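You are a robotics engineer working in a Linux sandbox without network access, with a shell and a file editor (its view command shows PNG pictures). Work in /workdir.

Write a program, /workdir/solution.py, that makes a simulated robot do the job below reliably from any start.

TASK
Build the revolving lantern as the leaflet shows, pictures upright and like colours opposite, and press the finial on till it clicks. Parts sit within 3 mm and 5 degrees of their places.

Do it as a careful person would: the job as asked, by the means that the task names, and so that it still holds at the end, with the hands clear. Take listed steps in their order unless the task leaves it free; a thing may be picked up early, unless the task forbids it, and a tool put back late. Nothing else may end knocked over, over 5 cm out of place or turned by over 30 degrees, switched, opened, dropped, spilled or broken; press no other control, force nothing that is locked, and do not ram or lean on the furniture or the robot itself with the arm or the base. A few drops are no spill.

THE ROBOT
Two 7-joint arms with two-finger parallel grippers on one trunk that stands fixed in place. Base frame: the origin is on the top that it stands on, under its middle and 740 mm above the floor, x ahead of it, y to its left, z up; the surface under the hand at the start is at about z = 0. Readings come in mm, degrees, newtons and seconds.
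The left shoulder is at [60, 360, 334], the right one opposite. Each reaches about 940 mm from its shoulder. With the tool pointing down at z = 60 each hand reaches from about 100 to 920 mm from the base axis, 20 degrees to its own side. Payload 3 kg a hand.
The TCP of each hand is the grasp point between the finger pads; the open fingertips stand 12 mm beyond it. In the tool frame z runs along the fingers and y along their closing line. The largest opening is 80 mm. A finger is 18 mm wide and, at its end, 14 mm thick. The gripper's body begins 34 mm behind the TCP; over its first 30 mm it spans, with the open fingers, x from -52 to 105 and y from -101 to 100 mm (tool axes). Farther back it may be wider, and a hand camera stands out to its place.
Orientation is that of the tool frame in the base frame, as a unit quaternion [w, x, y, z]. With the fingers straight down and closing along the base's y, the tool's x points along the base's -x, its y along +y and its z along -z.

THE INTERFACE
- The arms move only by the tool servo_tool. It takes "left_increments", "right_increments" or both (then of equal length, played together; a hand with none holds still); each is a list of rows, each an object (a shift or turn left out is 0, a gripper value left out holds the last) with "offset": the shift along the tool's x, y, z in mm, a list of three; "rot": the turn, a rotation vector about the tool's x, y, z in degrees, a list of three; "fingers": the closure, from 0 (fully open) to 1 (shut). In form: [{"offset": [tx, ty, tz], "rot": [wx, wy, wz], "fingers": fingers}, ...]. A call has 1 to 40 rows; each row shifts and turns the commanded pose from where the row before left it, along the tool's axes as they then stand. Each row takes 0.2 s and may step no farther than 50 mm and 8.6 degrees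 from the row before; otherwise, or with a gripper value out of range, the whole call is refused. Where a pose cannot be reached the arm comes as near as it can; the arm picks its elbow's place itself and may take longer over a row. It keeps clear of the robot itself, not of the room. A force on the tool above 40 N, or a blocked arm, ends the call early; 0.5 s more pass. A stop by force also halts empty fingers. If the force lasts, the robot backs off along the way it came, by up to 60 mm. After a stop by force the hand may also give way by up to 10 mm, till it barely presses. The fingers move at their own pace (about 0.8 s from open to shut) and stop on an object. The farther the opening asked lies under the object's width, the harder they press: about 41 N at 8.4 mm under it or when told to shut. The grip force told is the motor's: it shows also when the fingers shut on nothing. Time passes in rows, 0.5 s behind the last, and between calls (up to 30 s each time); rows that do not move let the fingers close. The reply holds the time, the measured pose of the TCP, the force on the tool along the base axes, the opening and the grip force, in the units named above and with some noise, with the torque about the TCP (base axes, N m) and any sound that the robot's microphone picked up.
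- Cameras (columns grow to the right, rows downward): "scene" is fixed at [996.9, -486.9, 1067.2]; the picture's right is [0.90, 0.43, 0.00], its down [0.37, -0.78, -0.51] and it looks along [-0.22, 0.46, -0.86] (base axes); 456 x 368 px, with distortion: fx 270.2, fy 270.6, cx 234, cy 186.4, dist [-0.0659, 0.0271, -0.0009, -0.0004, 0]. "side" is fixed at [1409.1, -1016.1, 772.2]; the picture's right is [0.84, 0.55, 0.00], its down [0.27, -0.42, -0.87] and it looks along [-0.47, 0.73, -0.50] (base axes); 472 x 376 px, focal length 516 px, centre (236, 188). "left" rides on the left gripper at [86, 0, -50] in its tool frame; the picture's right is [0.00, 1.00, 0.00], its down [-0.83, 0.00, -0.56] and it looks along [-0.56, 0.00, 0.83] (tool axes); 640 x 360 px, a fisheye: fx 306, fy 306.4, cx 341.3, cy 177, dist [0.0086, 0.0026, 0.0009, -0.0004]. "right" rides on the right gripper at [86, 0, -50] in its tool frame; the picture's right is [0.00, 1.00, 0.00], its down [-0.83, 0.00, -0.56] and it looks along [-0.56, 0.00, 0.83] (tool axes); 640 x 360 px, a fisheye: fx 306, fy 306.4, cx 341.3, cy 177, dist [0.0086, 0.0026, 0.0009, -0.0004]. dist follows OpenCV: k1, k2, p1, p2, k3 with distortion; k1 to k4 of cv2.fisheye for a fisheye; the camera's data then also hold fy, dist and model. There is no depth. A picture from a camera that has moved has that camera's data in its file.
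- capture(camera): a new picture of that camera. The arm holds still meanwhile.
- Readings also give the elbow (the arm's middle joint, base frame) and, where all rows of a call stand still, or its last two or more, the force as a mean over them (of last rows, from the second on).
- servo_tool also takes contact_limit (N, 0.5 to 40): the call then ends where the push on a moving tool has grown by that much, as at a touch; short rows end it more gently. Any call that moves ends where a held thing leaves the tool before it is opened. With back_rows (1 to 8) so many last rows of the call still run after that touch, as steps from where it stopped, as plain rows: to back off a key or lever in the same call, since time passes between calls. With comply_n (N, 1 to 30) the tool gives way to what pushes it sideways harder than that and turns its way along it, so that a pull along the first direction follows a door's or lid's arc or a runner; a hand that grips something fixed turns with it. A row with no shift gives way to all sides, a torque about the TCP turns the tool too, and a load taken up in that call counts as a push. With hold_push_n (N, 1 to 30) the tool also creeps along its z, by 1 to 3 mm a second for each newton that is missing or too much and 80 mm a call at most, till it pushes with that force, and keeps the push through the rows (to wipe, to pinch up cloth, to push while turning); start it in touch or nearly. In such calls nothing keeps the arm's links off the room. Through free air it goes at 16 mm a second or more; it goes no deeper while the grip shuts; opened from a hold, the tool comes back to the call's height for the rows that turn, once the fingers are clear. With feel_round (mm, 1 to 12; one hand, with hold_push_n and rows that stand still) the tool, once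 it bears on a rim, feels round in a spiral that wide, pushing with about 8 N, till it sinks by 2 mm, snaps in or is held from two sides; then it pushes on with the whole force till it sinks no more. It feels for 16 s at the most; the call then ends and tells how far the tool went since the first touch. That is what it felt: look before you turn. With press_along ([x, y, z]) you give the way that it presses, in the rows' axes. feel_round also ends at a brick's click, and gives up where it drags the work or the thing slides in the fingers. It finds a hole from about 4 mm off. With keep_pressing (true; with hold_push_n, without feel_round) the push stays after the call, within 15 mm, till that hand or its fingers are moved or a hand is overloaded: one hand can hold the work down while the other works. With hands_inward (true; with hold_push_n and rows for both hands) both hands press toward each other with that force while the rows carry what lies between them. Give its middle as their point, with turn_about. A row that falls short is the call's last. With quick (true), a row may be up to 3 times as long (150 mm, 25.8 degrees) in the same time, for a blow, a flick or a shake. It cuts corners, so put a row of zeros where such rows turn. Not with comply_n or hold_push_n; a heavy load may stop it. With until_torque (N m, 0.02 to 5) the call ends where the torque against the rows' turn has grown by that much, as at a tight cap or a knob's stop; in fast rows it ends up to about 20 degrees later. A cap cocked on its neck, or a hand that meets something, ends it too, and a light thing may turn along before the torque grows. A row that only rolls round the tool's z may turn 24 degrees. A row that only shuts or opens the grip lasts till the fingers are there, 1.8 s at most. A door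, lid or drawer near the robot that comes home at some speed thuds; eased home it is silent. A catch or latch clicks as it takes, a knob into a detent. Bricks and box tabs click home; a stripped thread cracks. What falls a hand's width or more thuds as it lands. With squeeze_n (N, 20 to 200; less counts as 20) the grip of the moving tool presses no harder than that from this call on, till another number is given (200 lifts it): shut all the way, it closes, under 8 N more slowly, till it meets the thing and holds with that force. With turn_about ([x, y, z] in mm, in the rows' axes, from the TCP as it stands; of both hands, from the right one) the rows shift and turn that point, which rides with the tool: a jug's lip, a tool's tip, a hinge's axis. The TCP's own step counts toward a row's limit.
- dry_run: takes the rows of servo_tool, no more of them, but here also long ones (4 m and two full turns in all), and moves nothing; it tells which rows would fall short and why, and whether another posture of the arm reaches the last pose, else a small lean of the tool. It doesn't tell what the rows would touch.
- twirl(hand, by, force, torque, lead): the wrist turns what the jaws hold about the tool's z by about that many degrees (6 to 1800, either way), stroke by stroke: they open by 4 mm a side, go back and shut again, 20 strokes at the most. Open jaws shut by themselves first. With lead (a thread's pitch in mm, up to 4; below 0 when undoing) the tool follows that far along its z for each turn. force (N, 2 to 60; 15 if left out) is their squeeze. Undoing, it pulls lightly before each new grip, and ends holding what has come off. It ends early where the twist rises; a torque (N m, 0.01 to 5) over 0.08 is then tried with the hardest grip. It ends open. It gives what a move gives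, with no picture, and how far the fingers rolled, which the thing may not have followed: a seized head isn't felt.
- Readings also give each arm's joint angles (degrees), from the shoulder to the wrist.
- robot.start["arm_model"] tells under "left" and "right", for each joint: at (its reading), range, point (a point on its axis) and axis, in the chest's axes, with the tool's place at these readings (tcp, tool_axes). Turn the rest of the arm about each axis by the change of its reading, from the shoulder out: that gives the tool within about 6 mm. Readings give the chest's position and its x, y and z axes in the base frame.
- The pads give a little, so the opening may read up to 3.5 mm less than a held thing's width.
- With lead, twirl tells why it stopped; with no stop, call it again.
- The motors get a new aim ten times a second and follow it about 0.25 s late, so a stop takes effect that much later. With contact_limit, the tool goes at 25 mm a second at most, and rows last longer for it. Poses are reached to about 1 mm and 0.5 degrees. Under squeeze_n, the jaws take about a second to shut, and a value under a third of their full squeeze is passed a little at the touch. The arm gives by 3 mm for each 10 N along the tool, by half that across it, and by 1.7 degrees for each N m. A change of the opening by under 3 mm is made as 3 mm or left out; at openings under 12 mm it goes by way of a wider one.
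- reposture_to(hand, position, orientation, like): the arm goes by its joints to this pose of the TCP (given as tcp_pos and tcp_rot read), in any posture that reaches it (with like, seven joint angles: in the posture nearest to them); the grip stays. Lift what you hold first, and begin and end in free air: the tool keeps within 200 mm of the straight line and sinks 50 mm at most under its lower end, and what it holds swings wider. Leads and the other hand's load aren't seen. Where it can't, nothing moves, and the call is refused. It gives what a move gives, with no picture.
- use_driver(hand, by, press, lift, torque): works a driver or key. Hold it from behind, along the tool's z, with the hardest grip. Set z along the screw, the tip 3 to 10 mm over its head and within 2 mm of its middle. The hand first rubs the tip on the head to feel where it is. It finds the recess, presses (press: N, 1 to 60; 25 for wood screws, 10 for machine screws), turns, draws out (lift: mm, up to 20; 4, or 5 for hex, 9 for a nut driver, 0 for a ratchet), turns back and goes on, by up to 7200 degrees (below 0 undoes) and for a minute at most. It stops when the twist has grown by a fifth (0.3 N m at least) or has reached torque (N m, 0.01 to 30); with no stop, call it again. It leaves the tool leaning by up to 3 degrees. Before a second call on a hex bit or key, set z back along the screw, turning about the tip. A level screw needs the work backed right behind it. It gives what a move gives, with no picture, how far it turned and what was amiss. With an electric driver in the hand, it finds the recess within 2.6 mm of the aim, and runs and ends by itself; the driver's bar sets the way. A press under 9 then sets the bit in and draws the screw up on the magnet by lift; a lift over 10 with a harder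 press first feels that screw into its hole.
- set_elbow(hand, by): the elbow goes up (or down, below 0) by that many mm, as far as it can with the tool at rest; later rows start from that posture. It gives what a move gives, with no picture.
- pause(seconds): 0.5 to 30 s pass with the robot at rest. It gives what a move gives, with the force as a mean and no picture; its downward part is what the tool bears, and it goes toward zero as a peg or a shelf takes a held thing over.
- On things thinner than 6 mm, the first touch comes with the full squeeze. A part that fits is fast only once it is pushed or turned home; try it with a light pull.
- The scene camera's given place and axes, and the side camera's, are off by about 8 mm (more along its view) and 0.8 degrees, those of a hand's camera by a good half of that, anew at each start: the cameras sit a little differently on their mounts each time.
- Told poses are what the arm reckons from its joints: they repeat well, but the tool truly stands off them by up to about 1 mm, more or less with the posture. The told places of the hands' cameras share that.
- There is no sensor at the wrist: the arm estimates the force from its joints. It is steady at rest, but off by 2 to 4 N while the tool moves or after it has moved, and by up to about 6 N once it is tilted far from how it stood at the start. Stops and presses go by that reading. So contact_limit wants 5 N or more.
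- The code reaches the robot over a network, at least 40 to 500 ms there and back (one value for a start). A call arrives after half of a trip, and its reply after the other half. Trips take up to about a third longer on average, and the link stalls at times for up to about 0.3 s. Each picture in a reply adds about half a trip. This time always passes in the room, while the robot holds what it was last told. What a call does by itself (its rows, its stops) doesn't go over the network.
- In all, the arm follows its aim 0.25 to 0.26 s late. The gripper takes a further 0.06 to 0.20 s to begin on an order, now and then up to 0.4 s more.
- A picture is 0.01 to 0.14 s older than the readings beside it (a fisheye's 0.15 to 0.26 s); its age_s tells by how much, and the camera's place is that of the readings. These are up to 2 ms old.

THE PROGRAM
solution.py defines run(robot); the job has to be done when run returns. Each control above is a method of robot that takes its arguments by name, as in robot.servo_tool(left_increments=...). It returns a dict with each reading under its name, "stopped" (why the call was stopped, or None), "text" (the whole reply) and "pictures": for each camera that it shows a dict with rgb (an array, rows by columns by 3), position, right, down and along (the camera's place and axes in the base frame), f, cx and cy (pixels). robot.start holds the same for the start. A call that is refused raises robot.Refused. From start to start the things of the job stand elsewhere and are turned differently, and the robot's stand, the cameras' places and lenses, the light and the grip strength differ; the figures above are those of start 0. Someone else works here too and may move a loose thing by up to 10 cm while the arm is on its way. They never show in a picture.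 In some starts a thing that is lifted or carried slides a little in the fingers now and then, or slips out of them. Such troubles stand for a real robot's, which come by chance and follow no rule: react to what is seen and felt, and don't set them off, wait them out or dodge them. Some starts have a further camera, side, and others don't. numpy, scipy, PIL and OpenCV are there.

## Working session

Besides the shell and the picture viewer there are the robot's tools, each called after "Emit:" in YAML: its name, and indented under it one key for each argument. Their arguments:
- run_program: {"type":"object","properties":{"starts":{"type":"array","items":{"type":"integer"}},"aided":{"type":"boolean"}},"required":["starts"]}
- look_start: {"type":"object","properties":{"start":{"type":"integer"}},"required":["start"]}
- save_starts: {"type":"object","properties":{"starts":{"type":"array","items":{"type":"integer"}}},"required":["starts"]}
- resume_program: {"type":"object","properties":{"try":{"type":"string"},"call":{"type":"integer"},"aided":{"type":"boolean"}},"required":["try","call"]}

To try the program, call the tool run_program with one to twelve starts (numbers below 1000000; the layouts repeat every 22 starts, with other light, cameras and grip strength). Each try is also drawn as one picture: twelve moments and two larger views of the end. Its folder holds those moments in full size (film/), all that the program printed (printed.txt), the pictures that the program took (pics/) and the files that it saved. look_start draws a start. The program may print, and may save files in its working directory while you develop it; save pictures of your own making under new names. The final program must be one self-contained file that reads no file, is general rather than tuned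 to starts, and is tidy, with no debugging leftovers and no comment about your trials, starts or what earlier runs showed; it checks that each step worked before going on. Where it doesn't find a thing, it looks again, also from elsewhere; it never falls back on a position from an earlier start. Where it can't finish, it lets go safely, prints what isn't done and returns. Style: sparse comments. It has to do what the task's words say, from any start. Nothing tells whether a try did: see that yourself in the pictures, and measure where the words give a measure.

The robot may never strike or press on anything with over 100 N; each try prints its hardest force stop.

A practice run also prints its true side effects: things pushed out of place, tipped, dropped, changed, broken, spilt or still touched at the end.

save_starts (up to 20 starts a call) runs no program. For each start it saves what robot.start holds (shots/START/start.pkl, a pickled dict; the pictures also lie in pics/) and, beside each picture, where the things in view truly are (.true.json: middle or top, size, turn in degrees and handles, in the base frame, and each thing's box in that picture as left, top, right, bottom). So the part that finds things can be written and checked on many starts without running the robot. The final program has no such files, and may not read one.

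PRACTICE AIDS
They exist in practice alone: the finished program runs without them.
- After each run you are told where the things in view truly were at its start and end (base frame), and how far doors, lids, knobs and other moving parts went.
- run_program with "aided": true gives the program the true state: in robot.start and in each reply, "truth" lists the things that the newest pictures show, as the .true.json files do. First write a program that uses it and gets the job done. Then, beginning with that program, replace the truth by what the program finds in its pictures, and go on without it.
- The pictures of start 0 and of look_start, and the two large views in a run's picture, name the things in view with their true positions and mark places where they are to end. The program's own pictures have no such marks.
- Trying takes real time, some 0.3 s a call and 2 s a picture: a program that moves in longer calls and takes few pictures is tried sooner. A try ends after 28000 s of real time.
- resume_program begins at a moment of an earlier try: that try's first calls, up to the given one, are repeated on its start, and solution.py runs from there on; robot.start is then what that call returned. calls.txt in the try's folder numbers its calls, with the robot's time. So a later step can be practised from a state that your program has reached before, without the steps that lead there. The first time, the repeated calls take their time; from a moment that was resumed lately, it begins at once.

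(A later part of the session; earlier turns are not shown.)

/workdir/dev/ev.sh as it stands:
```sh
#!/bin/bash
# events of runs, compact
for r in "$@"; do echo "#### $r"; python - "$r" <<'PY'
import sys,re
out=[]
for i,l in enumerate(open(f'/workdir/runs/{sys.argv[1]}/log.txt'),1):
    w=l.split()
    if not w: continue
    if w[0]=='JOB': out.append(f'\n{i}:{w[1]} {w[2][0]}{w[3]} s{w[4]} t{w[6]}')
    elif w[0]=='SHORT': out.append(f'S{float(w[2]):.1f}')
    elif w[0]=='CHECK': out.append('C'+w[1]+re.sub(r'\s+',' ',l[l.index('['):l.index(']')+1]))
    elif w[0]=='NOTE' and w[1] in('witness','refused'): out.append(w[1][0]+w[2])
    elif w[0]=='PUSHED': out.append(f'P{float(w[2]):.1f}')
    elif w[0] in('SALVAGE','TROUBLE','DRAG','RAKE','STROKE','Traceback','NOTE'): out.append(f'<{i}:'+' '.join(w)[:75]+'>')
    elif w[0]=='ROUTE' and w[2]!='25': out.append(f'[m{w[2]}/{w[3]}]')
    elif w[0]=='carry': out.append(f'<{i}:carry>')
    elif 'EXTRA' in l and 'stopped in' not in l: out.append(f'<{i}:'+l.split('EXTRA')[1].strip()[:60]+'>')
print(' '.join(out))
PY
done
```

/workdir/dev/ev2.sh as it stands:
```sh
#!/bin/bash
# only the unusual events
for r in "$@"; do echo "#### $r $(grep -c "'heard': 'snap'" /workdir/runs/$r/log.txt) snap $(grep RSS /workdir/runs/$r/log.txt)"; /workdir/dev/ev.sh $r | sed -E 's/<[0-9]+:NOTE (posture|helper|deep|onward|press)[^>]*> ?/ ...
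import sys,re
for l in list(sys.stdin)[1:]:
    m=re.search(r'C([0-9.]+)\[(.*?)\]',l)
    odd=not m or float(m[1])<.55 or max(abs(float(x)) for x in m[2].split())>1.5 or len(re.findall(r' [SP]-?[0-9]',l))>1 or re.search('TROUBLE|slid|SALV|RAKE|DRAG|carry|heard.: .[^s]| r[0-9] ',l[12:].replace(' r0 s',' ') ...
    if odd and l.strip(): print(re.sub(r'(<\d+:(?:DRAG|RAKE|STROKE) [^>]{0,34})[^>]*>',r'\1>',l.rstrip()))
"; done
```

Emit:
run_program:
  starts: [130,131,132,133,134,135,136,137]

```text
start 130: the program ran to its end; ended at 1390 s after 785 calls; force stops 0; side effects: none; picture: runs/063_start130/film.png
truly, at the start (base frame, mm): lantern base middle [737.0, 15.0, 11.0], turned 89.0 degrees; lantern light middle [878.0, -51.0, 9.0], turned -69.0 degrees; spindle middle [708.0, 139.0, 47.0], turned 66.0 degrees; paper drum middle [887.0, 97.0, 36.0], turned 122.0 degrees; grooved post middle [725.0, 176.0, 73.0], turned 66.0 degrees; grooved post middle [741.0, 213.0, 73.0], turned 66.0 degrees; grooved post middle [757.0, 249.0, 73.0], turned 66.0 degrees; grooved post middle [773.0, 286.0, 73.0], turned 66.0 degrees; yellow lantern panel middle [817.0, 433.0, 63.0], turned 101.0 degrees; pink lantern panel middle [784.0, 427.0, 63.0], turned 101.0 degrees; yellow lantern panel middle [747.0, 420.0, 63.0], turned 101.0 degrees; pink lantern panel middle [709.0, 413.0, 63.0], turned 101.0 degrees; top frame middle [841.0, -395.0, 14.0], turned 1.0 degrees; lantern roof middle [753.0, -187.0, 31.0], turned -85.0 degrees; finial middle [888.0, 223.0, 9.0], turned -118.0 degrees; xylophone leaflet middle [559.0, 380.0, 133.0], turned -90.0 degrees
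truly, at the end (base frame, mm): lantern base middle [737.0, 15.0, 11.0], turned 89.0 degrees; lantern light middle [737.0, 15.0, 27.0], turned -127.0 degrees; spindle middle [737.0, 15.0, 65.0], turned 132.0 degrees; paper drum middle [737.0, 15.0, 87.0], turned 67.0 degrees; grooved post middle [792.0, 67.0, 73.0], turned 89.0 degrees; grooved post middle [685.0, 70.0, 73.0], turned -1.0 degrees; grooved post middle [789.0, -39.0, 73.0], turned 179.0 degrees; grooved post middle [683.0, -36.0, 73.0], turned 1.0 degrees; yellow lantern panel middle [737.0, -38.0, 73.0], turned 179.0 degrees; pink lantern panel middle [791.0, 14.0, 73.0], turned 89.0 degrees; yellow lantern panel middle [739.0, 68.0, 73.0], turned -1.0 degrees; pink lantern panel middle [684.0, 17.0, 73.0], turned -91.0 degrees; top frame middle [738.0, 15.0, 134.0], turned -1.0 degrees; lantern roof middle [738.0, 15.0, 163.0], turned -91.0 degrees; finial middle [738.0, 15.0, 201.0], turned -18.0 degrees; xylophone leaflet middle [559.0, 380.0, 133.0], turned -90.0 degrees
The lantern is built.

start 131: the program ran to its end; ended at 972 s after 539 calls; force stops 0; side effects: none; picture: runs/063_start131/film.png
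truly, at the start (base frame, mm): lantern base middle [727.0, 4.0, 11.0], turned 6.0 degrees; lantern light middle [849.0, 8.0, 9.0], turned 155.0 degrees; spindle middle [719.0, 129.0, 47.0], turned 84.0 degrees; paper drum middle [909.0, 425.0, 36.0], turned -100.0 degrees; grooved post middle [723.0, 169.0, 73.0], turned 84.0 degrees; grooved post middle [727.0, 209.0, 73.0], turned 84.0 degrees; grooved post middle [731.0, 249.0, 73.0], turned 84.0 degrees; grooved post middle [735.0, 289.0, 73.0], turned 84.0 degrees; yellow lantern panel middle [830.0, 391.0, 63.0], turned 86.0 degrees; pink lantern panel middle [797.0, 394.0, 63.0], turned 86.0 degrees; yellow lantern panel middle [759.0, 397.0, 63.0], turned 86.0 degrees; pink lantern panel middle [721.0, 399.0, 63.0], turned 86.0 degrees; top frame middle [811.0, -439.0, 15.0], turned 62.0 degrees; lantern roof middle [831.0, -187.0, 31.0], turned 125.0 degrees; finial middle [894.0, -57.0, 9.0], turned -55.0 degrees; beater middle [405.0, -194.0, 63.0], turned -90.0 degrees
truly, at the end (base frame, mm): lantern base middle [731.0, 2.0, 11.0], turned 6.0 degrees; lantern light middle [731.0, 1.0, 27.0], turned -156.0 degrees; spindle middle [731.0, 0.0, 65.0], turned -1.0 degrees; paper drum middle [730.0, -3.0, 87.0], turned -131.0 degrees; grooved post middle [684.0, -57.0, 73.0], turned 97.0 degrees; grooved post middle [667.0, 47.0, 74.0], turned 96.0 degrees; grooved post middle [781.0, 61.0, 73.0], turned 95.0 degrees; grooved post middle [789.0, -45.0, 73.0], turned -84.0 degrees; yellow lantern panel middle [854.0, 388.0, 63.0], turned 85.0 degrees; pink lantern panel middle [823.0, 391.0, 62.0], turned 85.0 degrees; yellow lantern panel middle [784.0, 394.0, 62.0], turned 85.0 degrees; pink lantern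 panel middle [723.0, 68.0, 44.0], turned 179.0 degrees; top frame middle [811.0, -439.0, 15.0], turned 62.0 degrees; lantern roof middle [831.0, -187.0, 31.0], turned 125.0 degrees; finial middle [551.0, 31.0, 9.0], turned 59.0 degrees; xylophone leaflet middle [559.0, 380.0, 133.0], turned -90.0 degrees
Not finished, since the panel is nowhere to be seen. Not built in: panel, frame, roof, finial.

start 132: the program ran to its end; ended at 1200 s after 707 calls; force stops 0; side effects: none; picture: runs/063_start132/film.png
truly, at the start (base frame, mm): lantern base middle [571.0, 37.0, 11.0], turned 76.0 degrees; lantern light middle [854.0, 60.0, 9.0], turned 71.0 degrees; spindle middle [762.0, 134.0, 47.0], turned 79.0 degrees; paper drum middle [709.0, -18.0, 36.0], turned -92.0 degrees; grooved post middle [769.0, 173.0, 73.0], turned 79.0 degrees; grooved post middle [777.0, 212.0, 73.0], turned 79.0 degrees; grooved post middle [784.0, 251.0, 73.0], turned 79.0 degrees; grooved post middle [792.0, 291.0, 73.0], turned 79.0 degrees; yellow lantern panel middle [813.0, 439.0, 63.0], turned 100.0 degrees; pink lantern panel middle [780.0, 433.0, 63.0], turned 100.0 degrees; yellow lantern panel middle [742.0, 427.0, 63.0], turned 100.0 degrees; pink lantern panel middle [705.0, 420.0, 63.0], turned 100.0 degrees; top frame middle [827.0, -371.0, 16.0], turned -76.0 degrees; lantern roof middle [762.0, -203.0, 31.0], turned 88.0 degrees; finial middle [905.0, -173.0, 9.0], turned 166.0 degrees; beater middle [405.0, -194.0, 63.0], turned -90.0 degrees
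truly, at the end (base frame, mm): lantern base middle [571.0, 36.0, 11.0], turned 77.0 degrees; lantern light middle [572.0, 37.0, 27.0], turned -95.0 degrees; spindle middle [571.0, 37.0, 65.0], turned 91.0 degrees; paper drum middle [572.0, 37.0, 87.0], turned -58.0 degrees; grooved post middle [532.0, 101.0, 73.0], turned -103.0 degrees; grooved post middle [611.0, -28.0, 73.0], turned -14.0 degrees; grooved post middle [507.0, -3.0, 73.0], turned -14.0 degrees; grooved post middle [635.0, 76.0, 73.0], turned 168.0 degrees; yellow lantern panel middle [583.0, 88.0, 73.0], turned -14.0 degrees; pink lantern panel middle [623.0, 24.0, 73.0], turned 77.0 degrees; yellow lantern panel middle [559.0, -15.0, 73.0], turned -14.0 degrees; pink lantern panel middle [520.0, 50.0, 73.0], turned 77.0 degrees; top frame middle [571.0, 37.0, 134.0], turned -103.0 degrees; lantern roof middle [572.0, 36.0, 163.0], turned 77.0 degrees; finial middle [572.0, 36.0, 201.0], turned -103.0 degrees; xylophone leaflet middle [559.0, 380.0, 133.0], turned -90.0 degrees
The lantern is built.

start 133: the program ran to its end; ended at 1053 s after 665 calls; force stops 0; side effects: none; picture: runs/063_start133/film.png
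truly, at the start (base frame, mm): lantern base middle [765.0, -9.0, 11.0], turned 83.0 degrees; lantern light middle [638.0, 83.0, 9.0], turned 44.0 degrees; spindle middle [732.0, 145.0, 47.0], turned 89.0 degrees; paper drum middle [841.0, 147.0, 36.0], turned -82.0 degrees; grooved post middle [733.0, 185.0, 73.0], turned 89.0 degrees; grooved post middle [734.0, 225.0, 73.0], turned 89.0 degrees; grooved post middle [735.0, 265.0, 73.0], turned 89.0 degrees; grooved post middle [736.0, 305.0, 73.0], turned 89.0 degrees; yellow lantern panel middle [852.0, 419.0, 63.0], turned 105.0 degrees; pink lantern panel middle [820.0, 410.0, 63.0], turned 105.0 degrees; yellow lantern panel middle [783.0, 400.0, 63.0], turned 105.0 degrees; pink lantern panel middle [746.0, 391.0, 63.0], turned 105.0 degrees; top frame middle [812.0, -425.0, 14.0], turned -26.0 degrees; lantern roof middle [737.0, -217.0, 31.0], turned 97.0 degrees; finial middle [629.0, -47.0, 9.0], turned -27.0 degrees; xylophone leaflet middle [559.0, 380.0, 133.0], turned -90.0 degrees
truly, at the end (base frame, mm): lantern base middle [727.0, 22.0, 11.0], turned 90.0 degrees; lantern light middle [727.0, 21.0, 27.0], turned 32.0 degrees; spindle middle [727.0, 21.0, 65.0], turned 157.0 degrees; paper drum middle [727.0, 21.0, 87.0], turned -32.0 degrees; grooved post middle [780.0, -31.0, 73.0], turned 0.0 degrees; grooved post middle [674.0, -31.0, 73.0], turned -179.0 degrees; grooved post middle [673.0, 75.0, 73.0], turned 88.0 degrees; grooved post middle [780.0, 75.0, 73.0], turned -89.0 degrees; yellow lantern panel middle [780.0, 23.0, 73.0], turned 90.0 degrees; pink lantern panel middle [727.0, 75.0, 73.0], turned -180.0 degrees; yellow lantern panel middle [673.0, 22.0, 73.0], turned 90.0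 degrees; pink lantern panel middle [727.0, -30.0, 73.0], turned 1.0 degrees; top frame middle [726.0, 22.0, 134.0], turned -90.0 degrees; lantern roof middle [727.0, 22.0, 163.0], turned 90.0 degrees; finial middle [727.0, 22.0, 201.0], turned -105.0 degrees; lantern leaflet middle [539.0, -380.0, 133.0], turned 89.0 degrees
The lantern is built.

start 134: the program ran to its end; ended at 973 s after 558 calls; force stops 0; side effects: none; picture: runs/063_start134/film.png
truly, at the start (base frame, mm): lantern base middle [687.0, -78.0, 11.0], turned 96.0 degrees; lantern light middle [847.0, -47.0, 9.0], turned -130.0 degrees; spindle middle [728.0, 48.0, 47.0], turned 98.0 degrees; paper drum middle [868.0, 45.0, 36.0], turned -163.0 degrees; grooved post middle [723.0, 88.0, 73.0], turned 98.0 degrees; grooved post middle [717.0, 127.0, 73.0], turned 98.0 degrees; grooved post middle [712.0, 167.0, 73.0], turned 98.0 degrees; grooved post middle [707.0, 207.0, 73.0], turned 98.0 degrees; yellow lantern panel middle [859.0, 366.0, 63.0], turned 120.0 degrees; pink lantern panel middle [830.0, 349.0, 63.0], turned 120.0 degrees; yellow lantern panel middle [797.0, 330.0, 63.0], turned 120.0 degrees; pink lantern panel middle [765.0, 311.0, 63.0], turned 120.0 degrees; top frame middle [815.0, -462.0, 14.0], turned 92.0 degrees; lantern roof middle [794.0, -278.0, 31.0], turned 14.0 degrees; finial middle [812.0, -167.0, 9.0], turned 159.0 degrees; beater middle [405.0, -294.0, 63.0], turned -90.0 degrees
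truly, at the end (base frame, mm): lantern base middle [689.0, -80.0, 11.0], turned 96.0 degrees; lantern light middle [689.0, -81.0, 27.0], turned 11.0 degrees; spindle middle [689.0, -81.0, 65.0], turned 114.0 degrees; paper drum middle [689.0, -81.0, 87.0], turned -57.0 degrees; grooved post middle [747.0, -128.0, 73.0], turned 96.0 degrees; grooved post middle [642.0, -139.0, 73.0], turned 6.0 degrees; grooved post middle [736.0, -22.0, 73.0], turned 96.0 degrees; grooved post middle [631.0, -33.0, 73.0], turned 6.0 degrees; yellow lantern panel middle [742.0, -75.0, 73.0], turned 96.0 degrees; pink lantern panel middle [695.0, -133.0, 73.0], turned -174.0 degrees; yellow lantern panel middle [630.0, 102.0, 5.0], turned -82.0 degrees; pink lantern panel middle [683.0, -28.0, 73.0], turned 6.0 degrees; top frame middle [815.0, -462.0, 14.0], turned 92.0 degrees; lantern roof middle [794.0, -278.0, 31.0], turned 14.0 degrees; finial middle [551.0, -146.0, 9.0], turned 81.0 degrees; lantern leaflet middle [545.0, -458.0, 133.0], turned 91.0 degrees
Not finished, since the panel is out of reach. Not built in: panel, frame, roof, finial.

start 135: the program ran to its end; ended at 1258 s after 707 calls; force stops 0; side effects: none; picture: runs/063_start135/film.png
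truly, at the start (base frame, mm): lantern base middle [647.0, -55.0, 11.0], turned -116.0 degrees; lantern light middle [641.0, 100.0, 9.0], turned -115.0 degrees; spindle middle [733.0, 87.0, 47.0], turned 94.0 degrees; paper drum middle [861.0, 329.0, 36.0], turned 173.0 degrees; grooved post middle [730.0, 127.0, 73.0], turned 94.0 degrees; grooved post middle [727.0, 167.0, 73.0], turned 94.0 degrees; grooved post middle [725.0, 207.0, 73.0], turned 94.0 degrees; grooved post middle [722.0, 247.0, 73.0], turned 94.0 degrees; yellow lantern panel middle [886.0, 430.0, 63.0], turned 89.0 degrees; pink lantern panel middle [852.0, 430.0, 63.0], turned 89.0 degrees; yellow lantern panel middle [814.0, 431.0, 63.0], turned 89.0 degrees; pink lantern panel middle [776.0, 431.0, 63.0], turned 89.0 degrees; top frame middle [752.0, -344.0, 18.0], turned -176.0 degrees; lantern roof middle [842.0, -158.0, 31.0], turned -12.0 degrees; finial middle [834.0, 57.0, 9.0], turned -19.0 degrees; beater middle [405.0, -194.0, 63.0], turned -90.0 degrees
truly, at the end (base frame, mm): lantern base middle [647.0, -55.0, 11.0], turned -116.0 degrees; lantern light middle [646.0, -55.0, 27.0], turned -37.0 degrees; paper drum middle [646.0, -55.0, 87.0], turned 106.0 degrees; grooved post middle [718.0, -31.0, 73.0], turned 63.0 degrees; grooved post middle [575.0, -80.0, 73.0], turned -116.0 degrees; grooved post middle [671.0, -127.0, 73.0], turned 64.0 degrees; grooved post middle [623.0, 15.0, 73.0], turned 63.0 degrees; yellow lantern panel middle [670.0, -8.0, 73.0], turned -27.0 degrees; pink lantern panel middle [599.0, -32.0, 73.0], turned 63.0 degrees; yellow lantern panel middle [623.0, -104.0, 73.0], turned -26.0 degrees; pink lantern panel middle [694.0, -79.0, 73.0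], turned 64.0 degrees; top frame middle [647.0, -55.0, 134.0], turned -116.0 degrees; lantern roof middle [647.0, -55.0, 163.0], turned -26.0 degrees; finial middle [647.0, -55.0, 201.0], turned 124.0 degrees; lantern leaflet middle [546.0, -381.0, 133.0], turned 87.0 degrees; xylophone leaflet middle [559.0, 380.0, 133.0], turned -90.0 degrees
The lantern is built.

start 136: the program ran to its end; ended at 767 s after 425 calls; force stops 0; side effects: none; picture: runs/063_start136/film.png
truly, at the start (base frame, mm): lantern base middle [573.0, -8.0, 11.0], turned -100.0 degrees; lantern light middle [824.0, -20.0, 9.0], turned -155.0 degrees; spindle middle [731.0, 84.0, 47.0], turned 83.0 degrees; paper drum middle [854.0, 73.0, 36.0], turned 127.0 degrees; grooved post middle [736.0, 124.0, 73.0], turned 83.0 degrees; grooved post middle [741.0, 164.0, 73.0], turned 83.0 degrees; grooved post middle [745.0, 203.0, 73.0], turned 83.0 degrees; grooved post middle [750.0, 243.0, 73.0], turned 83.0 degrees; yellow lantern panel middle [823.0, 345.0, 63.0], turned 97.0 degrees; pink lantern panel middle [790.0, 341.0, 63.0], turned 97.0 degrees; yellow lantern panel middle [752.0, 336.0, 63.0], turned 97.0 degrees; pink lantern panel middle [714.0, 331.0, 63.0], turned 97.0 degrees; top frame middle [828.0, -411.0, 17.0], turned -92.0 degrees; lantern roof middle [788.0, -222.0, 31.0], turned 60.0 degrees; finial middle [716.0, -29.0, 9.0], turned -152.0 degrees; beater middle [405.0, -244.0, 63.0], turned -90.0 degrees
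truly, at the end (base frame, mm): lantern base middle [574.0, -7.0, 11.0], turned -100.0 degrees; lantern light middle [575.0, -7.0, 27.0], turned -91.0 degrees; spindle middle [575.0, -7.0, 65.0], turned 35.0 degrees; paper drum middle [575.0, -7.0, 87.0], turned -64.0 degrees; grooved post middle [513.0, -51.0, 73.0], turned 80.0 degrees; grooved post middle [617.0, -69.0, 73.0], turned -9.0 degrees; grooved post middle [530.0, 54.0, 73.0], turned -100.0 degrees; grooved post middle [635.0, 36.0, 73.0], turned 80.0 degrees; yellow lantern panel middle [582.0, 45.0, 73.0], turned -10.0 degrees; pink lantern panel middle [817.0, 343.0, 63.0], turned 97.0 degrees; yellow lantern panel middle [777.0, 338.0, 63.0], turned 97.0 degrees; pink lantern panel middle [749.0, 298.0, 68.0], turned 98.0 degrees; top frame middle [828.0, -411.0, 17.0], turned -92.0 degrees; lantern roof middle [788.0, -222.0, 31.0], turned 60.0 degrees; finial middle [716.0, -29.0, 9.0], turned -152.0 degrees; lantern leaflet middle [549.0, -423.0, 133.0], turned 90.0 degrees
Not finished, since the panel is nowhere to be seen. Not built in: panel, frame, roof, finial.

start 137: the program ran to its end; ended at 1236 s after 727 calls; force stops 0; side effects: none; picture: runs/063_start137/film.png
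truly, at the start (base frame, mm): lantern base middle [715.0, -62.0, 11.0], turned 99.0 degrees; lantern light middle [836.0, 76.0, 9.0], turned -2.0 degrees; spindle middle [734.0, 82.0, 47.0], turned 84.0 degrees; paper drum middle [853.0, 189.0, 36.0], turned 49.0 degrees; grooved post middle [738.0, 122.0, 73.0], turned 84.0 degrees; grooved post middle [742.0, 162.0, 73.0], turned 84.0 degrees; grooved post middle [746.0, 202.0, 73.0], turned 84.0 degrees; grooved post middle [750.0, 241.0, 73.0], turned 84.0 degrees; yellow lantern panel middle [846.0, 363.0, 63.0], turned 80.0 degrees; pink lantern panel middle [813.0, 369.0, 63.0], turned 80.0 degrees; yellow lantern panel middle [776.0, 375.0, 63.0], turned 80.0 degrees; pink lantern panel middle [738.0, 382.0, 63.0], turned 80.0 degrees; top frame middle [799.0, -457.0, 18.0], turned 33.0 degrees; lantern roof middle [821.0, -245.0, 31.0], turned 123.0 degrees; finial middle [854.0, -28.0, 9.0], turned -72.0 degrees; xylophone leaflet middle [559.0, 330.0, 133.0], turned -90.0 degrees
truly, at the end (base frame, mm): lantern base middle [717.0, -62.0, 11.0], turned 99.0 degrees; lantern light middle [718.0, -62.0, 27.0], turned -47.0 degrees; spindle middle [718.0, -62.0, 65.0], turned 39.0 degrees; paper drum middle [718.0, -62.0, 87.0], turned -37.0 degrees; grooved post middle [778.0, -106.0, 73.0], turned 97.0 degrees; grooved post middle [762.0, -1.0, 73.0], turned 100.0 degrees; grooved post middle [657.0, -18.0, 73.0], turned 8.0 degrees; grooved post middle [673.0, -122.0, 73.0], turned 100.0 degrees; yellow lantern panel middle [770.0, -53.0, 73.0], turned -81.0 degrees; pink lantern panel middle [710.0, -10.0, 73.0], turned 9.0 degrees; yellow lantern panel middle [664.0, -70.0, 73.0], turned 99.0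 degrees; pink lantern panel middle [726.0, -114.0, 73.0], turned -171.0 degrees; top frame middle [718.0, -61.0, 134.0], turned 9.0 degrees; lantern roof middle [718.0, -61.0, 163.0], turned 99.0 degrees; finial middle [718.0, -61.0, 201.0], turned 24.0 degrees; lantern leaflet middle [545.0, -424.0, 133.0], turned 89.0 degrees
The lantern is built.
```

```bash
cd /workdir; dev/ev2.sh $(ls runs | grep ^063) | sed -E 's/<[0-9]+:(DRAG|carry)[^>]*>//g' | grep -E "####|TROUBLE|slid|SALV|RAKE| S[-0-9.]+ S|C0\.[0-4]|P[0-9]"
```

```text
#### 063_start130 1 snap RSS 424 cpu 271
<77:RAKE finial 0.00014537305062831636 ('le> <80:RAKE light 0.09218874571145155 ('right'> <101:STROKE 0.21678187738871052 0.167034406259> w0.44 S-0.2 C0.79[-0.04 -0.33 0.23]
202:light r0 s0.36 t-30 w0.42 S0.2 C0.73[-0.24 0.53 0.01] <299:RAKE finial 0.00013997112119835267 ('le>
302:spindle r0 s0.81 t25 w0.42 S0.7 C0.79[0.16 0.54 0.26] <438:RAKE finial 0.00019747047667825843 ('le>
441:drum l0 s0.62 t30 <453:TROUBLE the drum is not where it was>
472:drum l0 s0.7 t40 w0.91 S0.9 C0.66[ 0.13 -0.23 1.02] <567:RAKE finial 0.03688104077886564 ('left'> <594:STROKE 0.05690178630225682 0.045782004671> <628:STROKE 0.16660277341758029 0.120906276780> w0.27 S-0.1 C0.75[ 0.19 -0.06 -0.22]
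#### 063_start131 0 snap RSS 291 cpu 252
<74:RAKE finial 0 None None>
77:light l0 s0.41 t-30 w0.3 S0.5 C0.84[-0.12 -0.71 0.01] <166:RAKE finial 0.05268406512838586 ('right> <187:STROKE 0.0954040982984672 0.0740803781022> <222:STROKE 0.12363388123519362 0.070020699430> w0.41 S0.1 C0.73[0.12 0.06 0.02] 
534:spindle l0 s0.81 t-15 w0.43 S0.6 C0.63[-0.56 -0.21 0.26] <670:RAKE drum 0.28425697113661963 ('left', > <690:STROKE 0.5014623904921347 0.3926077570445> w0.43 S0.2 C0.54[ 0.11 -0.16 -0.01]
1395:panel#3 l3 s0.66 t25 <1432:{'heard': 'thud'}> <1433:TROUBLE the panel slipped out of the fingers>
#### 063_start132 1 snap RSS 454 cpu 248
<75:RAKE finial 0.05129790263842745 ('right> <96:STROKE 0.21612571740452702 0.143938606356> w0.41 <193:NOTE slid [ -0.9 -4.1 -24.4]> S-24.2 C0.78[-0.15 0.18 0.53]
211:light l0 s0.55 t30 w0.36 <260:NOTE slid [-0.8 -0.3 -3.6]> <279:NOTE slid [-0.9 -0.2 3.9]> S0.7 C0.81[-0.45 0.07 0.05]
1030:panel#2 l1 s0.34 t-25 <1059:TROUBLE the panel could not be reached>
#### 063_start133 1 snap RSS 383 cpu 229
310:drum l0 s0.89 t10 <320:TROUBLE the drum is not where it was>
#### 063_start134 0 snap RSS 301 cpu 251
517:drum l0 s0.53 t30 <527:TROUBLE the drum is not where it was>
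1317:panel#2 l1 s0.86 t0 <1358:TROUBLE the panel slipped out of the fingers> <1359:{'heard': 'thud'}>
1644:panel#3 l0 s0.74 t0 w0.28 S0.1 C0.57[ 0.24 -0.37 0.01] <1759:TROUBLE the panel is out of reach> <1763:TROUBLE the panel is out of reach> <1767:TROUBLE the panel is out of reach> <1771:TROUBLE the panel is out of reach> <1775:TROUBLE the panel is out of reach> <1779:TROUBLE the panel is out of reach>
#### 063_start135 1 snap RSS 366 cpu 267
640:post#1 l1 s0.96 t0 <659:TROUBLE the post slipped out of the fingers>
1980:finial r0 s0.7 t65 <2077:TROUBLE the finial slipped out of the fingers> 
#### 063_start136 0 snap RSS 288 cpu 195
997:panel#3 l2 s0.46 t5 <1034:TROUBLE the panel slipped out of the fingers>
#### 063_start137 1 snap RSS 436 cpu 232
<77:RAKE finial 0.10164640114279594 ('right> <98:STROKE 0.15872355766917853 0.135704288486> w0.4 <198:NOTE slid [-0.7 -4.7 -0.1]> S0.4 C0.8[-0.04 -0.14 -0.01]  
960:post#1 l2 s0.88 t-5 <982:TROUBLE the post slipped out of the fingers>
```

```bash
cd /workdir; ls; wc -l src/*.py; bash dev/ev2.sh 063 | head -100
```

```text
dev
pics
runs
shots
solution.py
src
start0
view
    92 src/a_geom.py
   167 src/b_arm.py
    81 src/c_parts.py
   115 src/d_view.py
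   157 src/e_find.py
   148 src/f_fit.py
    82 src/f_mounts.py
   129 src/g_scene.py
   105 src/h_plan.py
   169 src/i_body.py
   372 src/j_build.py
   429 src/k_builder.py
    13 src/l_run.py
  2059 total
#### 063  snap grep: /workdir/runs/063/log.txt: No such file or directory
grep: /workdir/runs/063/log.txt: No such file or directory
Traceback (most recent call last):
  File "<stdin>", line 3, in <module>
FileNotFoundError: [Errno 2] No such file or directory: '/workdir/runs/063/log.txt'
```

```bash
cd /workdir; cat src/j_build.py
```

```text
# ---------------------------------------------------------------- how each part is handled

def grips(tips, tilts, along=(0,), aside=(0,)):
    """Grips from above that bring the fingertips down to the given height."""
    return np.array([tool_pose((x, y, tips + 12 * np.cos(np.radians(t)) + 9 * abs(np.sin(np.radians(t)))), 0, t)
                     for t, x, y in grid(tilts, along, aside)])


def turns(count):
    return np.array([pose(yaw=a) for a in np.arange(count) * 360 / count])


def lying_grip(yaw, tilt):
    """A grip on the lying finial from any side."""
    middle = pose(6.6 * abs(np.sin(np.radians(yaw))), yaw=yaw)
    back = (1.5 + 9 * abs(np.sin(np.radians(tilt))) - 9.5) / np.cos(np.radians(tilt)) + 12
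    return inv(FINIAL_REST) @ middle @ tool_pose((0, 0, 9.5), 0, tilt) @ pose(z=-back)


def low_grips(z, radius):
    """Slanting grips on a rod that lies on the table with its x down."""
    return np.array([tool_pose((radius - 1.5 - 12 * np.sin(np.radians(t)) - 9 * np.cos(np.radians(t)), 0, z), 0, t, spin)
                     for t, spin in grid(range(40, 91, 10), (0, 180))])


# turns: how often a grip repeats around the part; width: between the pads; opening: on the way to it;
# entry: length of the way into its seat; support: what it is built on; seats: its places there.
Handling = namedtuple('Handling', 'grips turns width opening entry support seats')
ROUND = 24
HANDLING = {
    'light': Handling(grips(6.5, range(-50, 51, 10)), ROUND, 40, 56, 4, 'base', [pose(z=18)]),
    'spindle': Handling(grips(58, range(-30, 31, 5)), ROUND, 6, 26, 12, 'light', [pose(z=6)]),
    'drum': Handling(grips(57, range(-40, 41, 10)), ROUND, 14, 34, 54, 'light', [pose(z=33)]),
    'post': Handling(grips(98, range(-50, 51, 5)), 4, 16, 30, 11, 'base', [pose(x, y, 7) for x, y in CORNERS]),
    'panel': Handling(grips(88, range(-30, 31, 5), (-25, 0, 25)), 2, 4, 15, 121, 'base', turns(4) @ pose(0, 53, 18)),
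    'frame': Handling(grips(1.5, range(-30, 31, 10), aside=(-53.15, 53.15)), 4, 33.5, 52, 11, 'base', [pose(z=128)]),
    'roof': Handling(grips(37, range(-50, 51, 10)), 4, 26, 46, 8, 'frame', [pose(z=4)]),
    'finial': Handling(np.array([tool_pose((0, 0, 13), 0, s * t) @ pose(z=-6) for t in range(65, 86, 5)
                                 for s in (-1, 1)]), ROUND, 21, 42, 8, 'roof', [pose(z=53)]),
}
LYING_SIDES = np.vstack([grid(grid((0, 180), range(-30, 31, 15)).sum(1), range(-40, 41, 10)),
                         grid((90, 270), range(-30, 31, 10))])
LYING_GRIPS = np.array([lying_grip(*side) for side in LYING_SIDES])
# For posts and the spindle if they have toppled, and for the finial if it stands.
RESCUE = {'post': low_grips(105, 8), 'spindle': low_grips(66, 4.5), 'finial': grips(5, range(-30, 31, 15))}
HOVER = 60.
MEETING = np.array([500., 0., 480.])
# Where to try next if a part stands on the rim of its seat.
PECKS = np.vstack([[(0, 0), (0, 0)], circle(1.3, 4)[[0, 2, 1, 3]], circle(2.3, 8)[[1, 5, 3, 7, 0, 4, 2, 6]]])

# Tool poses whose camera looks at the origin from all sides, and the boxes by which a hand hides things.
LOOKOUTS = np.array([pose(yaw=side) @ tool_pose(apply(pose(pitch=rise), (-far, 0, 0)), pan, 90 - rise, 180) @ inv(CAMERA)
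                     for side, rise, far, pan in grid(range(0, 360, 15), (20, 30, 40, 50), (270, 340, 420), (-30, 0, 30))])
PALM = [box(30, 101, -115, -34), box(35, 22, -95, -42, 75)]

Grasp = namedtuple('Grasp', 'hand name grip start')


def level(T):
    return pose(*T[:3, 3], yaw_of(T))


def swung(tool, point):
    """The tool turned about the wrist till it is at a point close by."""
    shift = point - tool[:3, 3]
    return moved(tool, shift) @ twist(np.r_[0, 0, 0, np.degrees(np.cross(UP, shift @ tool[:3, :3])) / TOOL_LENGTH])


def facing(seat, T, count):
    """The seat turned about its axis as near to T as the part's symmetry allows."""
    yaw = yaw_of(inv(seat) @ T)
    return seat @ pose(yaw=yaw if count == ROUND else np.round(yaw * count / 360) * 360 / count)


def refit(views, shape, T, others, pivot, tight, wide, rises=(0,)):
    """A pose near T or, if that fits clearly better, one farther off, higher or lower; and its share."""
    near = fit(views, shape, T, tight, others, pivot, (5, 3, 2))
    reaches = (14, 7, 4, 2) if len(rises) == 1 else (7, 4, 2)
    far = max((fit(views, shape, moved(T, rise * UP), wide, others, pivot, reaches) for rise in rises), key=lambda f: f[1])
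    return far if far[1] > near[1] + .11 * (tight != wide) else near


# ---------------------------------------------------------------- picking and placing

class Hands(Body):
    def call(self, control, **arguments):
        stopped = super().call(control, **arguments)
        for hand, load in self.loads.items():
            if load and self.gap(hand) < .55 * HANDLING[kind_of(load.name)].width:
                self.scene.poses[load.name], self.loads[hand] = self.held(hand), None
                raise Missing(load.name, 'slipped out of the fingers')
        return stopped

    def locate(self, hand, name):
        """Measures a part from close by, with the stand that it is in; tells whether it is about as it was."""
        scene, view = self.scene, self.look(hand)
        whole, before = scene.carriers.get(name, name), scene.poses[name]
        T, share = scene.pinpoint(whole, [view], scene.poses[whole])
        if share < (.65 if name == 'finial' else .35):
            raise Missing(whole)
        scene.move(whole, T)
        change = inv(before) @ scene.poses[name]
        if np.linalg.norm(change[:3, 3]) > 9 or lean_of(change) > 12:
            return False
        if whole != name:
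            start = T @ SEATS[whole][name] if whole in SEATS else scene.poses[name]
            T, share = scene.pinpoint(name, [view], start)
            if share < .35 and kind_of(name) == 'panel':
                raise Missing(name)
            # Wood hardly shows against the wood of its stand.
            scene.move(name, T if share > .3 else start)
        return True

    def grasp(self, grasp):
        hand, name, grip, start = grasp
        h = HANDLING[kind_of(name)]
        self.fingers(hand, h.opening)
        self.approach(hand, start)
        if not self.locate(hand, name):
            raise Failed(f'the {kind_of(name)} has been shifted')
        T = self.scene.poses[name]
        goal, leaning = T @ grip, self.scene.carriers.get(name) == 'panel stand'
        if leaning:
            slot = self.scene.poses['panel stand'] @ SEATS['panel stand'][name]
            T = slot @ pose((inv(slot) @ T)[0, 3])
            goal = swung(T @ grip, goal[:3, 3])
        self.glide(hand, moved(goal, 28 * UP), 60)
        self.glide(hand, goal, 25, contact_limit=8)
        if np.linalg.norm((self.tool(hand) - goal)[:3, 3]) > 2.5:
            if leaning:
                # A finger that has landed on a neighbour tips it aside.
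                self.fingers(hand, h.opening + 14)
            raise Missing(name, 'could not be reached')
        if leaning:
            self.glide(hand, T @ grip, 20)
            self.scene.poses[name] = T
        self.fingers(hand, 0)
        if not .55 * h.width < self.gap(hand) < h.width + (12 if name == 'finial' else 3):
            raise Missing(name, 'was missed')

    def pick(self, grasp):
        hand, name = grasp.hand, grasp.name
        self.grasp(grasp)
        T, carrier = self.scene.poses.pop(name), self.scene.carriers.pop(name, None)
        in_hand = inv(self.tool(hand)) @ T
        in_hand[1, 3] = inv(grasp.grip)[1, 3]
        origin = level(inv(self.scene.poses[carrier]) @ T) if carrier else T
        self.loads[hand], self.clicked = Load(name, in_hand, grasp.start, carrier, origin), False
        self.nudge(hand, 25 * UP, 30)
        among_posts = np.linalg.norm((T - self.scene.poses['base'])[:2, 3]) < 80
        self.nudge(hand, max(HOVER - 25, HANDLING[kind_of(name)].entry * among_posts) * UP, 80)

    def release(self, hand, T, carrier=None):
        """Lets go of the part, which then is at T, and rises."""
        name, self.loads[hand] = self.loads[hand].name, None
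        self.scene.note(name, T, carrier, slanted=name in self.scene.fallen and not carrier)
        self.fingers(hand, HANDLING[kind_of(name)].opening)
        self.nudge(hand, 45 * UP, 60)

    def ease_off(self, hand):
        """The spindle may spring out of the light as the jaws open, so the palm holds it down and leaves it slowly."""
        self.nudge(hand, -2.5 * UP, 50, gap=14)
        self.call('pause', seconds=1)
        self.nudge(hand, 7 * UP, 2)

    def set_down(self, hand, T):
        """Lowers the part from over T till it rests on the table."""
        goal = T @ inv(self.loads[hand].in_hand)
        self.glide(hand, moved(goal, 12 * UP), 50)
        self.glide(hand, moved(goal, -5 * UP), 12, contact_limit=5)
        self.release(hand, T)

    def post_witness(self, hand, seat):
        """Brings the other hand's camera to where it shows the held part and its seat from the side, if it can."""
        other, tool, kind = OTHER[hand], self.tool(hand), kind_of(self.loads[hand].name)
        now = self.joints(hand)[None]
        seated = self.arms[hand].follow(now, moved(tool, (seat - self.held(hand))[:3, 3])[None], 6)
        busy = self.bulk(hand, np.vstack([now, seated[~np.isnan(seated[:, 0])]]), 25)
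        middle = tool[:3, 3] * [1, 1, .5]
        tools = moved(LOOKOUTS, middle)
        tools = tools[(tools[:, 0, 3] > 450) & ((tools[:, 1, 3] - middle[1]) * self.arms[other].side < 0)]
        scores, starts = rate(self.arms[other], tools, [0 * UP], self.gap(other), self.obstacles() + busy, self.joints(other))
        screens = self.scene.solids() + placed(tool, PALM + finger_boxes(self.gap(hand)))
        targets = [cover(solids_of(kind, self.held(hand)))[:, :3], apply(pose(*seat[:2, 3], 20), np.c_[circle(70), [0] * 12])]
        for k in np.flatnonzero(scores):
            eye = (tools[k] @ CAMERA)[:3, 3]
            shown = [np.mean(cast(screens, eye, unit(p - eye)).min(0) > np.linalg.norm(p - eye, axis=1)) for p in targets]
            scores[k] *= np.prod(shown) * (.2 + abs(unit(middle - eye) @ tool[:3, 1])) * 300 / np.linalg.norm(middle - eye)
        for k in np.argsort(-scores)[:min(3, (scores > .05).sum())]:
            log('NOTE witness', round(scores[k], 2), (tools[k] @ CAMERA)[:3, 3] - middle)  #DEV
            try:
                self.travel(other, starts[k])
                return [other]
            except NoWay:
                continue
        return []

    def watch(self, hands, support, but=(), first=False):
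        """Pictures from the hands that agree on where the lantern or a stand is; this is measured anew."""
        scene, views = self.scene, [self.look(hand, past_load=False, settle=hand == hands[0]) for hand in hands]
        whole = scene.carriers.get(support, support)
        firm = [whole] + [n for n in scene.riders(whole) if kind_of(n) in ('post', 'frame') and n not in but]
        firm = ['roof'] if support == 'roof' else firm
        scene.move(whole, moved(scene.poses[whole], -first * scene.poses[whole][2, 3] * UP))
        start, wide = scene.poses[firm[0]], [6, 6, 1.5, .2, .2, 6]
        shape = [s for n in firm for s in placed(inv(start) @ scene.poses[n], LOOKS[kind_of(n)])]
        others, load = scene.solids(firm), self.loads[hands[0]]
        others += solids_of(load.name, self.held(hands[0])) if load else []
        for view in views[1:]:
            view.fingers, view.slack = view.fingers + views[0].fingers + placed(views[0].tool, PALM), .6
        found, share = refit(views, shape, start, others, start, wide if first else [.5, .5, .4, .1, .1, .3], wide)
        if first and share < .3:
            raise Missing(whole)
        scene.move(whole, level(found) @ inv(start) @ scene.poses[whole])
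        for view in views[1:]:
            view.slack = 0.
            seen, share = fit([view], shape, found, [1.5, 1.5, 1.5, .15, .15, .15], others, reaches=(5, 3, 2))
            if share > .3:
                view.pose = found @ inv(seen) @ view.pose
        return views

    def measure_load(self, hand, views):
        """The held part may have slid in the fingers."""
        load = self.loads[hand]
        T, _ = refit(views, LOOKS[kind_of(load.name)], self.held(hand), self.scene.solids(), self.tool(hand),
                     [.7, .4, .7, .15, .7, .15], [2.5, .4, 2.5, .15, 4, .15], range(-24, 13, 4))
        if np.abs(T - self.held(hand))[:3, 3].max() > 3: log('NOTE slid', (T - self.held(hand))[:3, 3].round(1))  #DEV
        self.loads[hand] = load._replace(in_hand=inv(self.tool(hand)) @ T)
        return solids_of(load.name, T)

    def sight(self, hands, support, first=False):
        """Measures what the held part goes on and, in the same pictures, the part itself."""
        scene, views = self.scene, self.watch(hands, support, first=first)
        load = self.measure_load(hands[0], views)
        if first and support in ('light', 'frame'):
            scene.poses[support] = fit(views, SHAPES[support], scene.poses[support], [.7, .7, .3, 0, 0, .5],
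                                       scene.solids([support]) + load, reaches=(4, 2))[0]

    def insert(self, hand, support, seat):
        """Brings the held part from over its seat down into it, lets go and checks it."""
        name, whole = self.loads[hand].name, self.scene.carriers.get(support, support)
        h, hands = HANDLING[kind_of(name)], [hand] + self.post_witness(hand, self.scene.poses[support] @ seat)

        def goal(rise, aside=(0, 0)):
            T = facing(level(self.scene.poses[support]) @ seat, self.held(hand), h.turns)
            return moved(T @ inv(self.loads[hand].in_hand), [*aside, rise])

        def short():
            return (self.tool(hand) - goal(0))[2, 3]

        def entered():
            return short() < .85 * h.entry - 1

        self.sight(hands, support, first=True)
        self.glide(hand, goal(h.entry + 9), 40)
        self.sight(hands, support)
        pushes = 0
        for attempt, aside in enumerate(PECKS):
            aside = aside * (not entered())
            self.glide(hand, goal(min(short(), h.entry) + 3, aside), 15)
            # It is to bear lightly on its seat: a light part may bounce out if it is dropped the last bit.
            if self.glide(hand, goal(-2, aside), 15, contact_limit=7):
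                self.nudge(hand, -1.5 * UP, 10)
            self.sight(hands, support)
            log('   SHORT', name, short(), (self.tool(hand) - goal(0))[:2, 3])  #DEV
            if entered() and name == 'finial':
                self.press(hand)
                pushes += 2
            elif entered() and 1.8 < short() < 12 and name != 'spindle':
                self.nudge(hand, -(short() + 8) * UP, 10, contact_limit=12)
                self.sight(hands, support)
                pushes += 1
                log('   PUSHED', name, short(), (self.tool(hand) - goal(0))[:2, 3])  #DEV
            strained = attempt < 2 and np.linalg.norm((self.tool(hand) - goal(0))[:2, 3]) > 2
            if self.clicked if name == 'finial' else short() < 2.4 and not strained:
                T = goal(0) @ self.loads[hand].in_hand
                if support == 'light' and name == 'spindle' and inv(self.loads[hand].in_hand)[2, 3] < 51:
                    self.ease_off(hand)
                self.release(hand, T, whole)
                return self.check(name, self.watch(hands, support, [name]))
            if pushes > 3:
                break
        raise Failed(f'the {kind_of(name)} does not go into its place')

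    def press(self, hand):
        """Presses the held part down, harder and harder, till it clicks; then takes the load off."""
        depth = 0
        while not self.clicked and depth < 24:
            if self.nudge(hand, -3 * UP, 10, contact_limit=40):
                return
            depth += 3
            log('NOTE press', self.force(hand)[2], self.clicked)  #DEV
        self.nudge(hand, max(depth - 2, 0) * UP, 20)

    def put_back(self, hand):
        load = self.loads[hand]
        self.approach(hand, load.start)
        if load.carrier:
            self.insert(hand, load.carrier, load.origin)
        else:
            self.set_down(hand, load.origin)

    def check(self, name, views):
        """Looks whether a part that was let go sits in its place; if it does not, it counts as loose again."""
        kind, seat, others = kind_of(name), self.scene.poses[name], self.scene.solids([name])
        T, share = refit(views, LOOKS[kind], seat, others, seat, [1, 1, .5, .5, .5, 1], [4, 4, 1.5, 3, 3, 4], (1, 5, 9, 13))
        off = inv(seat) @ T
        log('   CHECK', round(share, 2), off[:3, 3], lean_of(off))  #DEV
        if share < .25:
            self.scene.note(name, seat)
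            raise Missing(name, 'does not show in its place')
        if kind != 'finial' and (max(np.hypot(*off[:2, 3]), off[2, 3]) > 3 or lean_of(off) > 5):
            T, _ = fit(views, LOOKS[kind], T, [4, 4, 4, 10, 10, 6], others, footing(kind, T), (8, 8, 4, 2))
            self.scene.note(name, T, slanted=True)
            raise Failed(f'the {kind} does not sit right')

    def seek(self, name, hand):
        """Finds a thing anew: looks from where the hand is, then from the best points of the survey."""
        kind, scene, last = kind_of(name), self.scene, self.scene.poses[name][:3, 3]
        others = scene.solids([name] + scene.riders(name))
        scene.fallen.discard(name)

        def remoteness(lookout):
            eye = apply(inv(self.arms[lookout[0]].frames(lookout[1])[0, 7] @ CAMERA), last)
            return np.linalg.norm(eye)**3 / eye[2]**2

        def around(span, solids):
            return Maps(views, solids, (max(last[0] - span, 460), min(max(last[0], 600) + span, 960)),
                        (last[1] - span, last[1] + span))

        views = [self.look(hand)]
        for hand, q in sorted([(h, self.posture(h, *v)) for h in HANDS for v in SURVEY], key=remoteness)[:6]:
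            self.approach(hand, q)
            views.append(self.look(hand))
            if len(views) > 2 and (self.find_seated(name, views)
                                   or kind in PROBES and scene.find(kind, views, around(50 * len(views), others))):
                return
        if kind in TINTS and scene.find_fallen(name, views, around(220, others + self.clutter)):
            return
        T, share = scene.pinpoint(name, views, scene.poses[name])
        if share < .45 or kind in TINTS:
            raise Lost(f'the {kind} is nowhere to be seen')
        scene.move(name, T)

    def find_seated(self, name, views):
        """Tells whether a part shows in one of the places where it may belong."""
        kind, scene, best = kind_of(name), self.scene, (.72 if name == 'spindle' else .45, None, None, None)
        for support, seat in self.vacancies(name):
            seat = level(scene.poses[support]) @ seat
            T, share = scene.pinpoint(name, views, seat)
            best = max(best, (share, T, seat, support), key=lambda b: b[0])
        _, T, seat, support = best
        if support in SEATS:
            scene.note(name, T, support)
        elif support == 'roof' and not self.clicked:
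            scene.note(name, T)
        elif support:
            scene.note(name, facing(seat, T, HANDLING[kind].turns), 'base')
            self.check(name, views)
        return bool(support)

    def vacancies(self, name):
        """The free places for a part in the lantern and in the stands, as (support, seat on it)."""
        scene, h = self.scene, HANDLING.get(kind_of(name))
        places = [(stand, seats[name]) for stand, seats in SEATS.items() if name in seats]
        if h and scene.carriers.get(h.support, h.support) == 'base':
            places += [(h.support, seat) for seat in h.seats]
        taken = [T for other, T in scene.poses.items() if kind_of(other) == kind_of(name) and other != name]
        return [(support, seat) for support, seat in places
                if all(np.linalg.norm((scene.poses[support] @ seat - T)[:3, 3]) > 20 for T in taken)]
```

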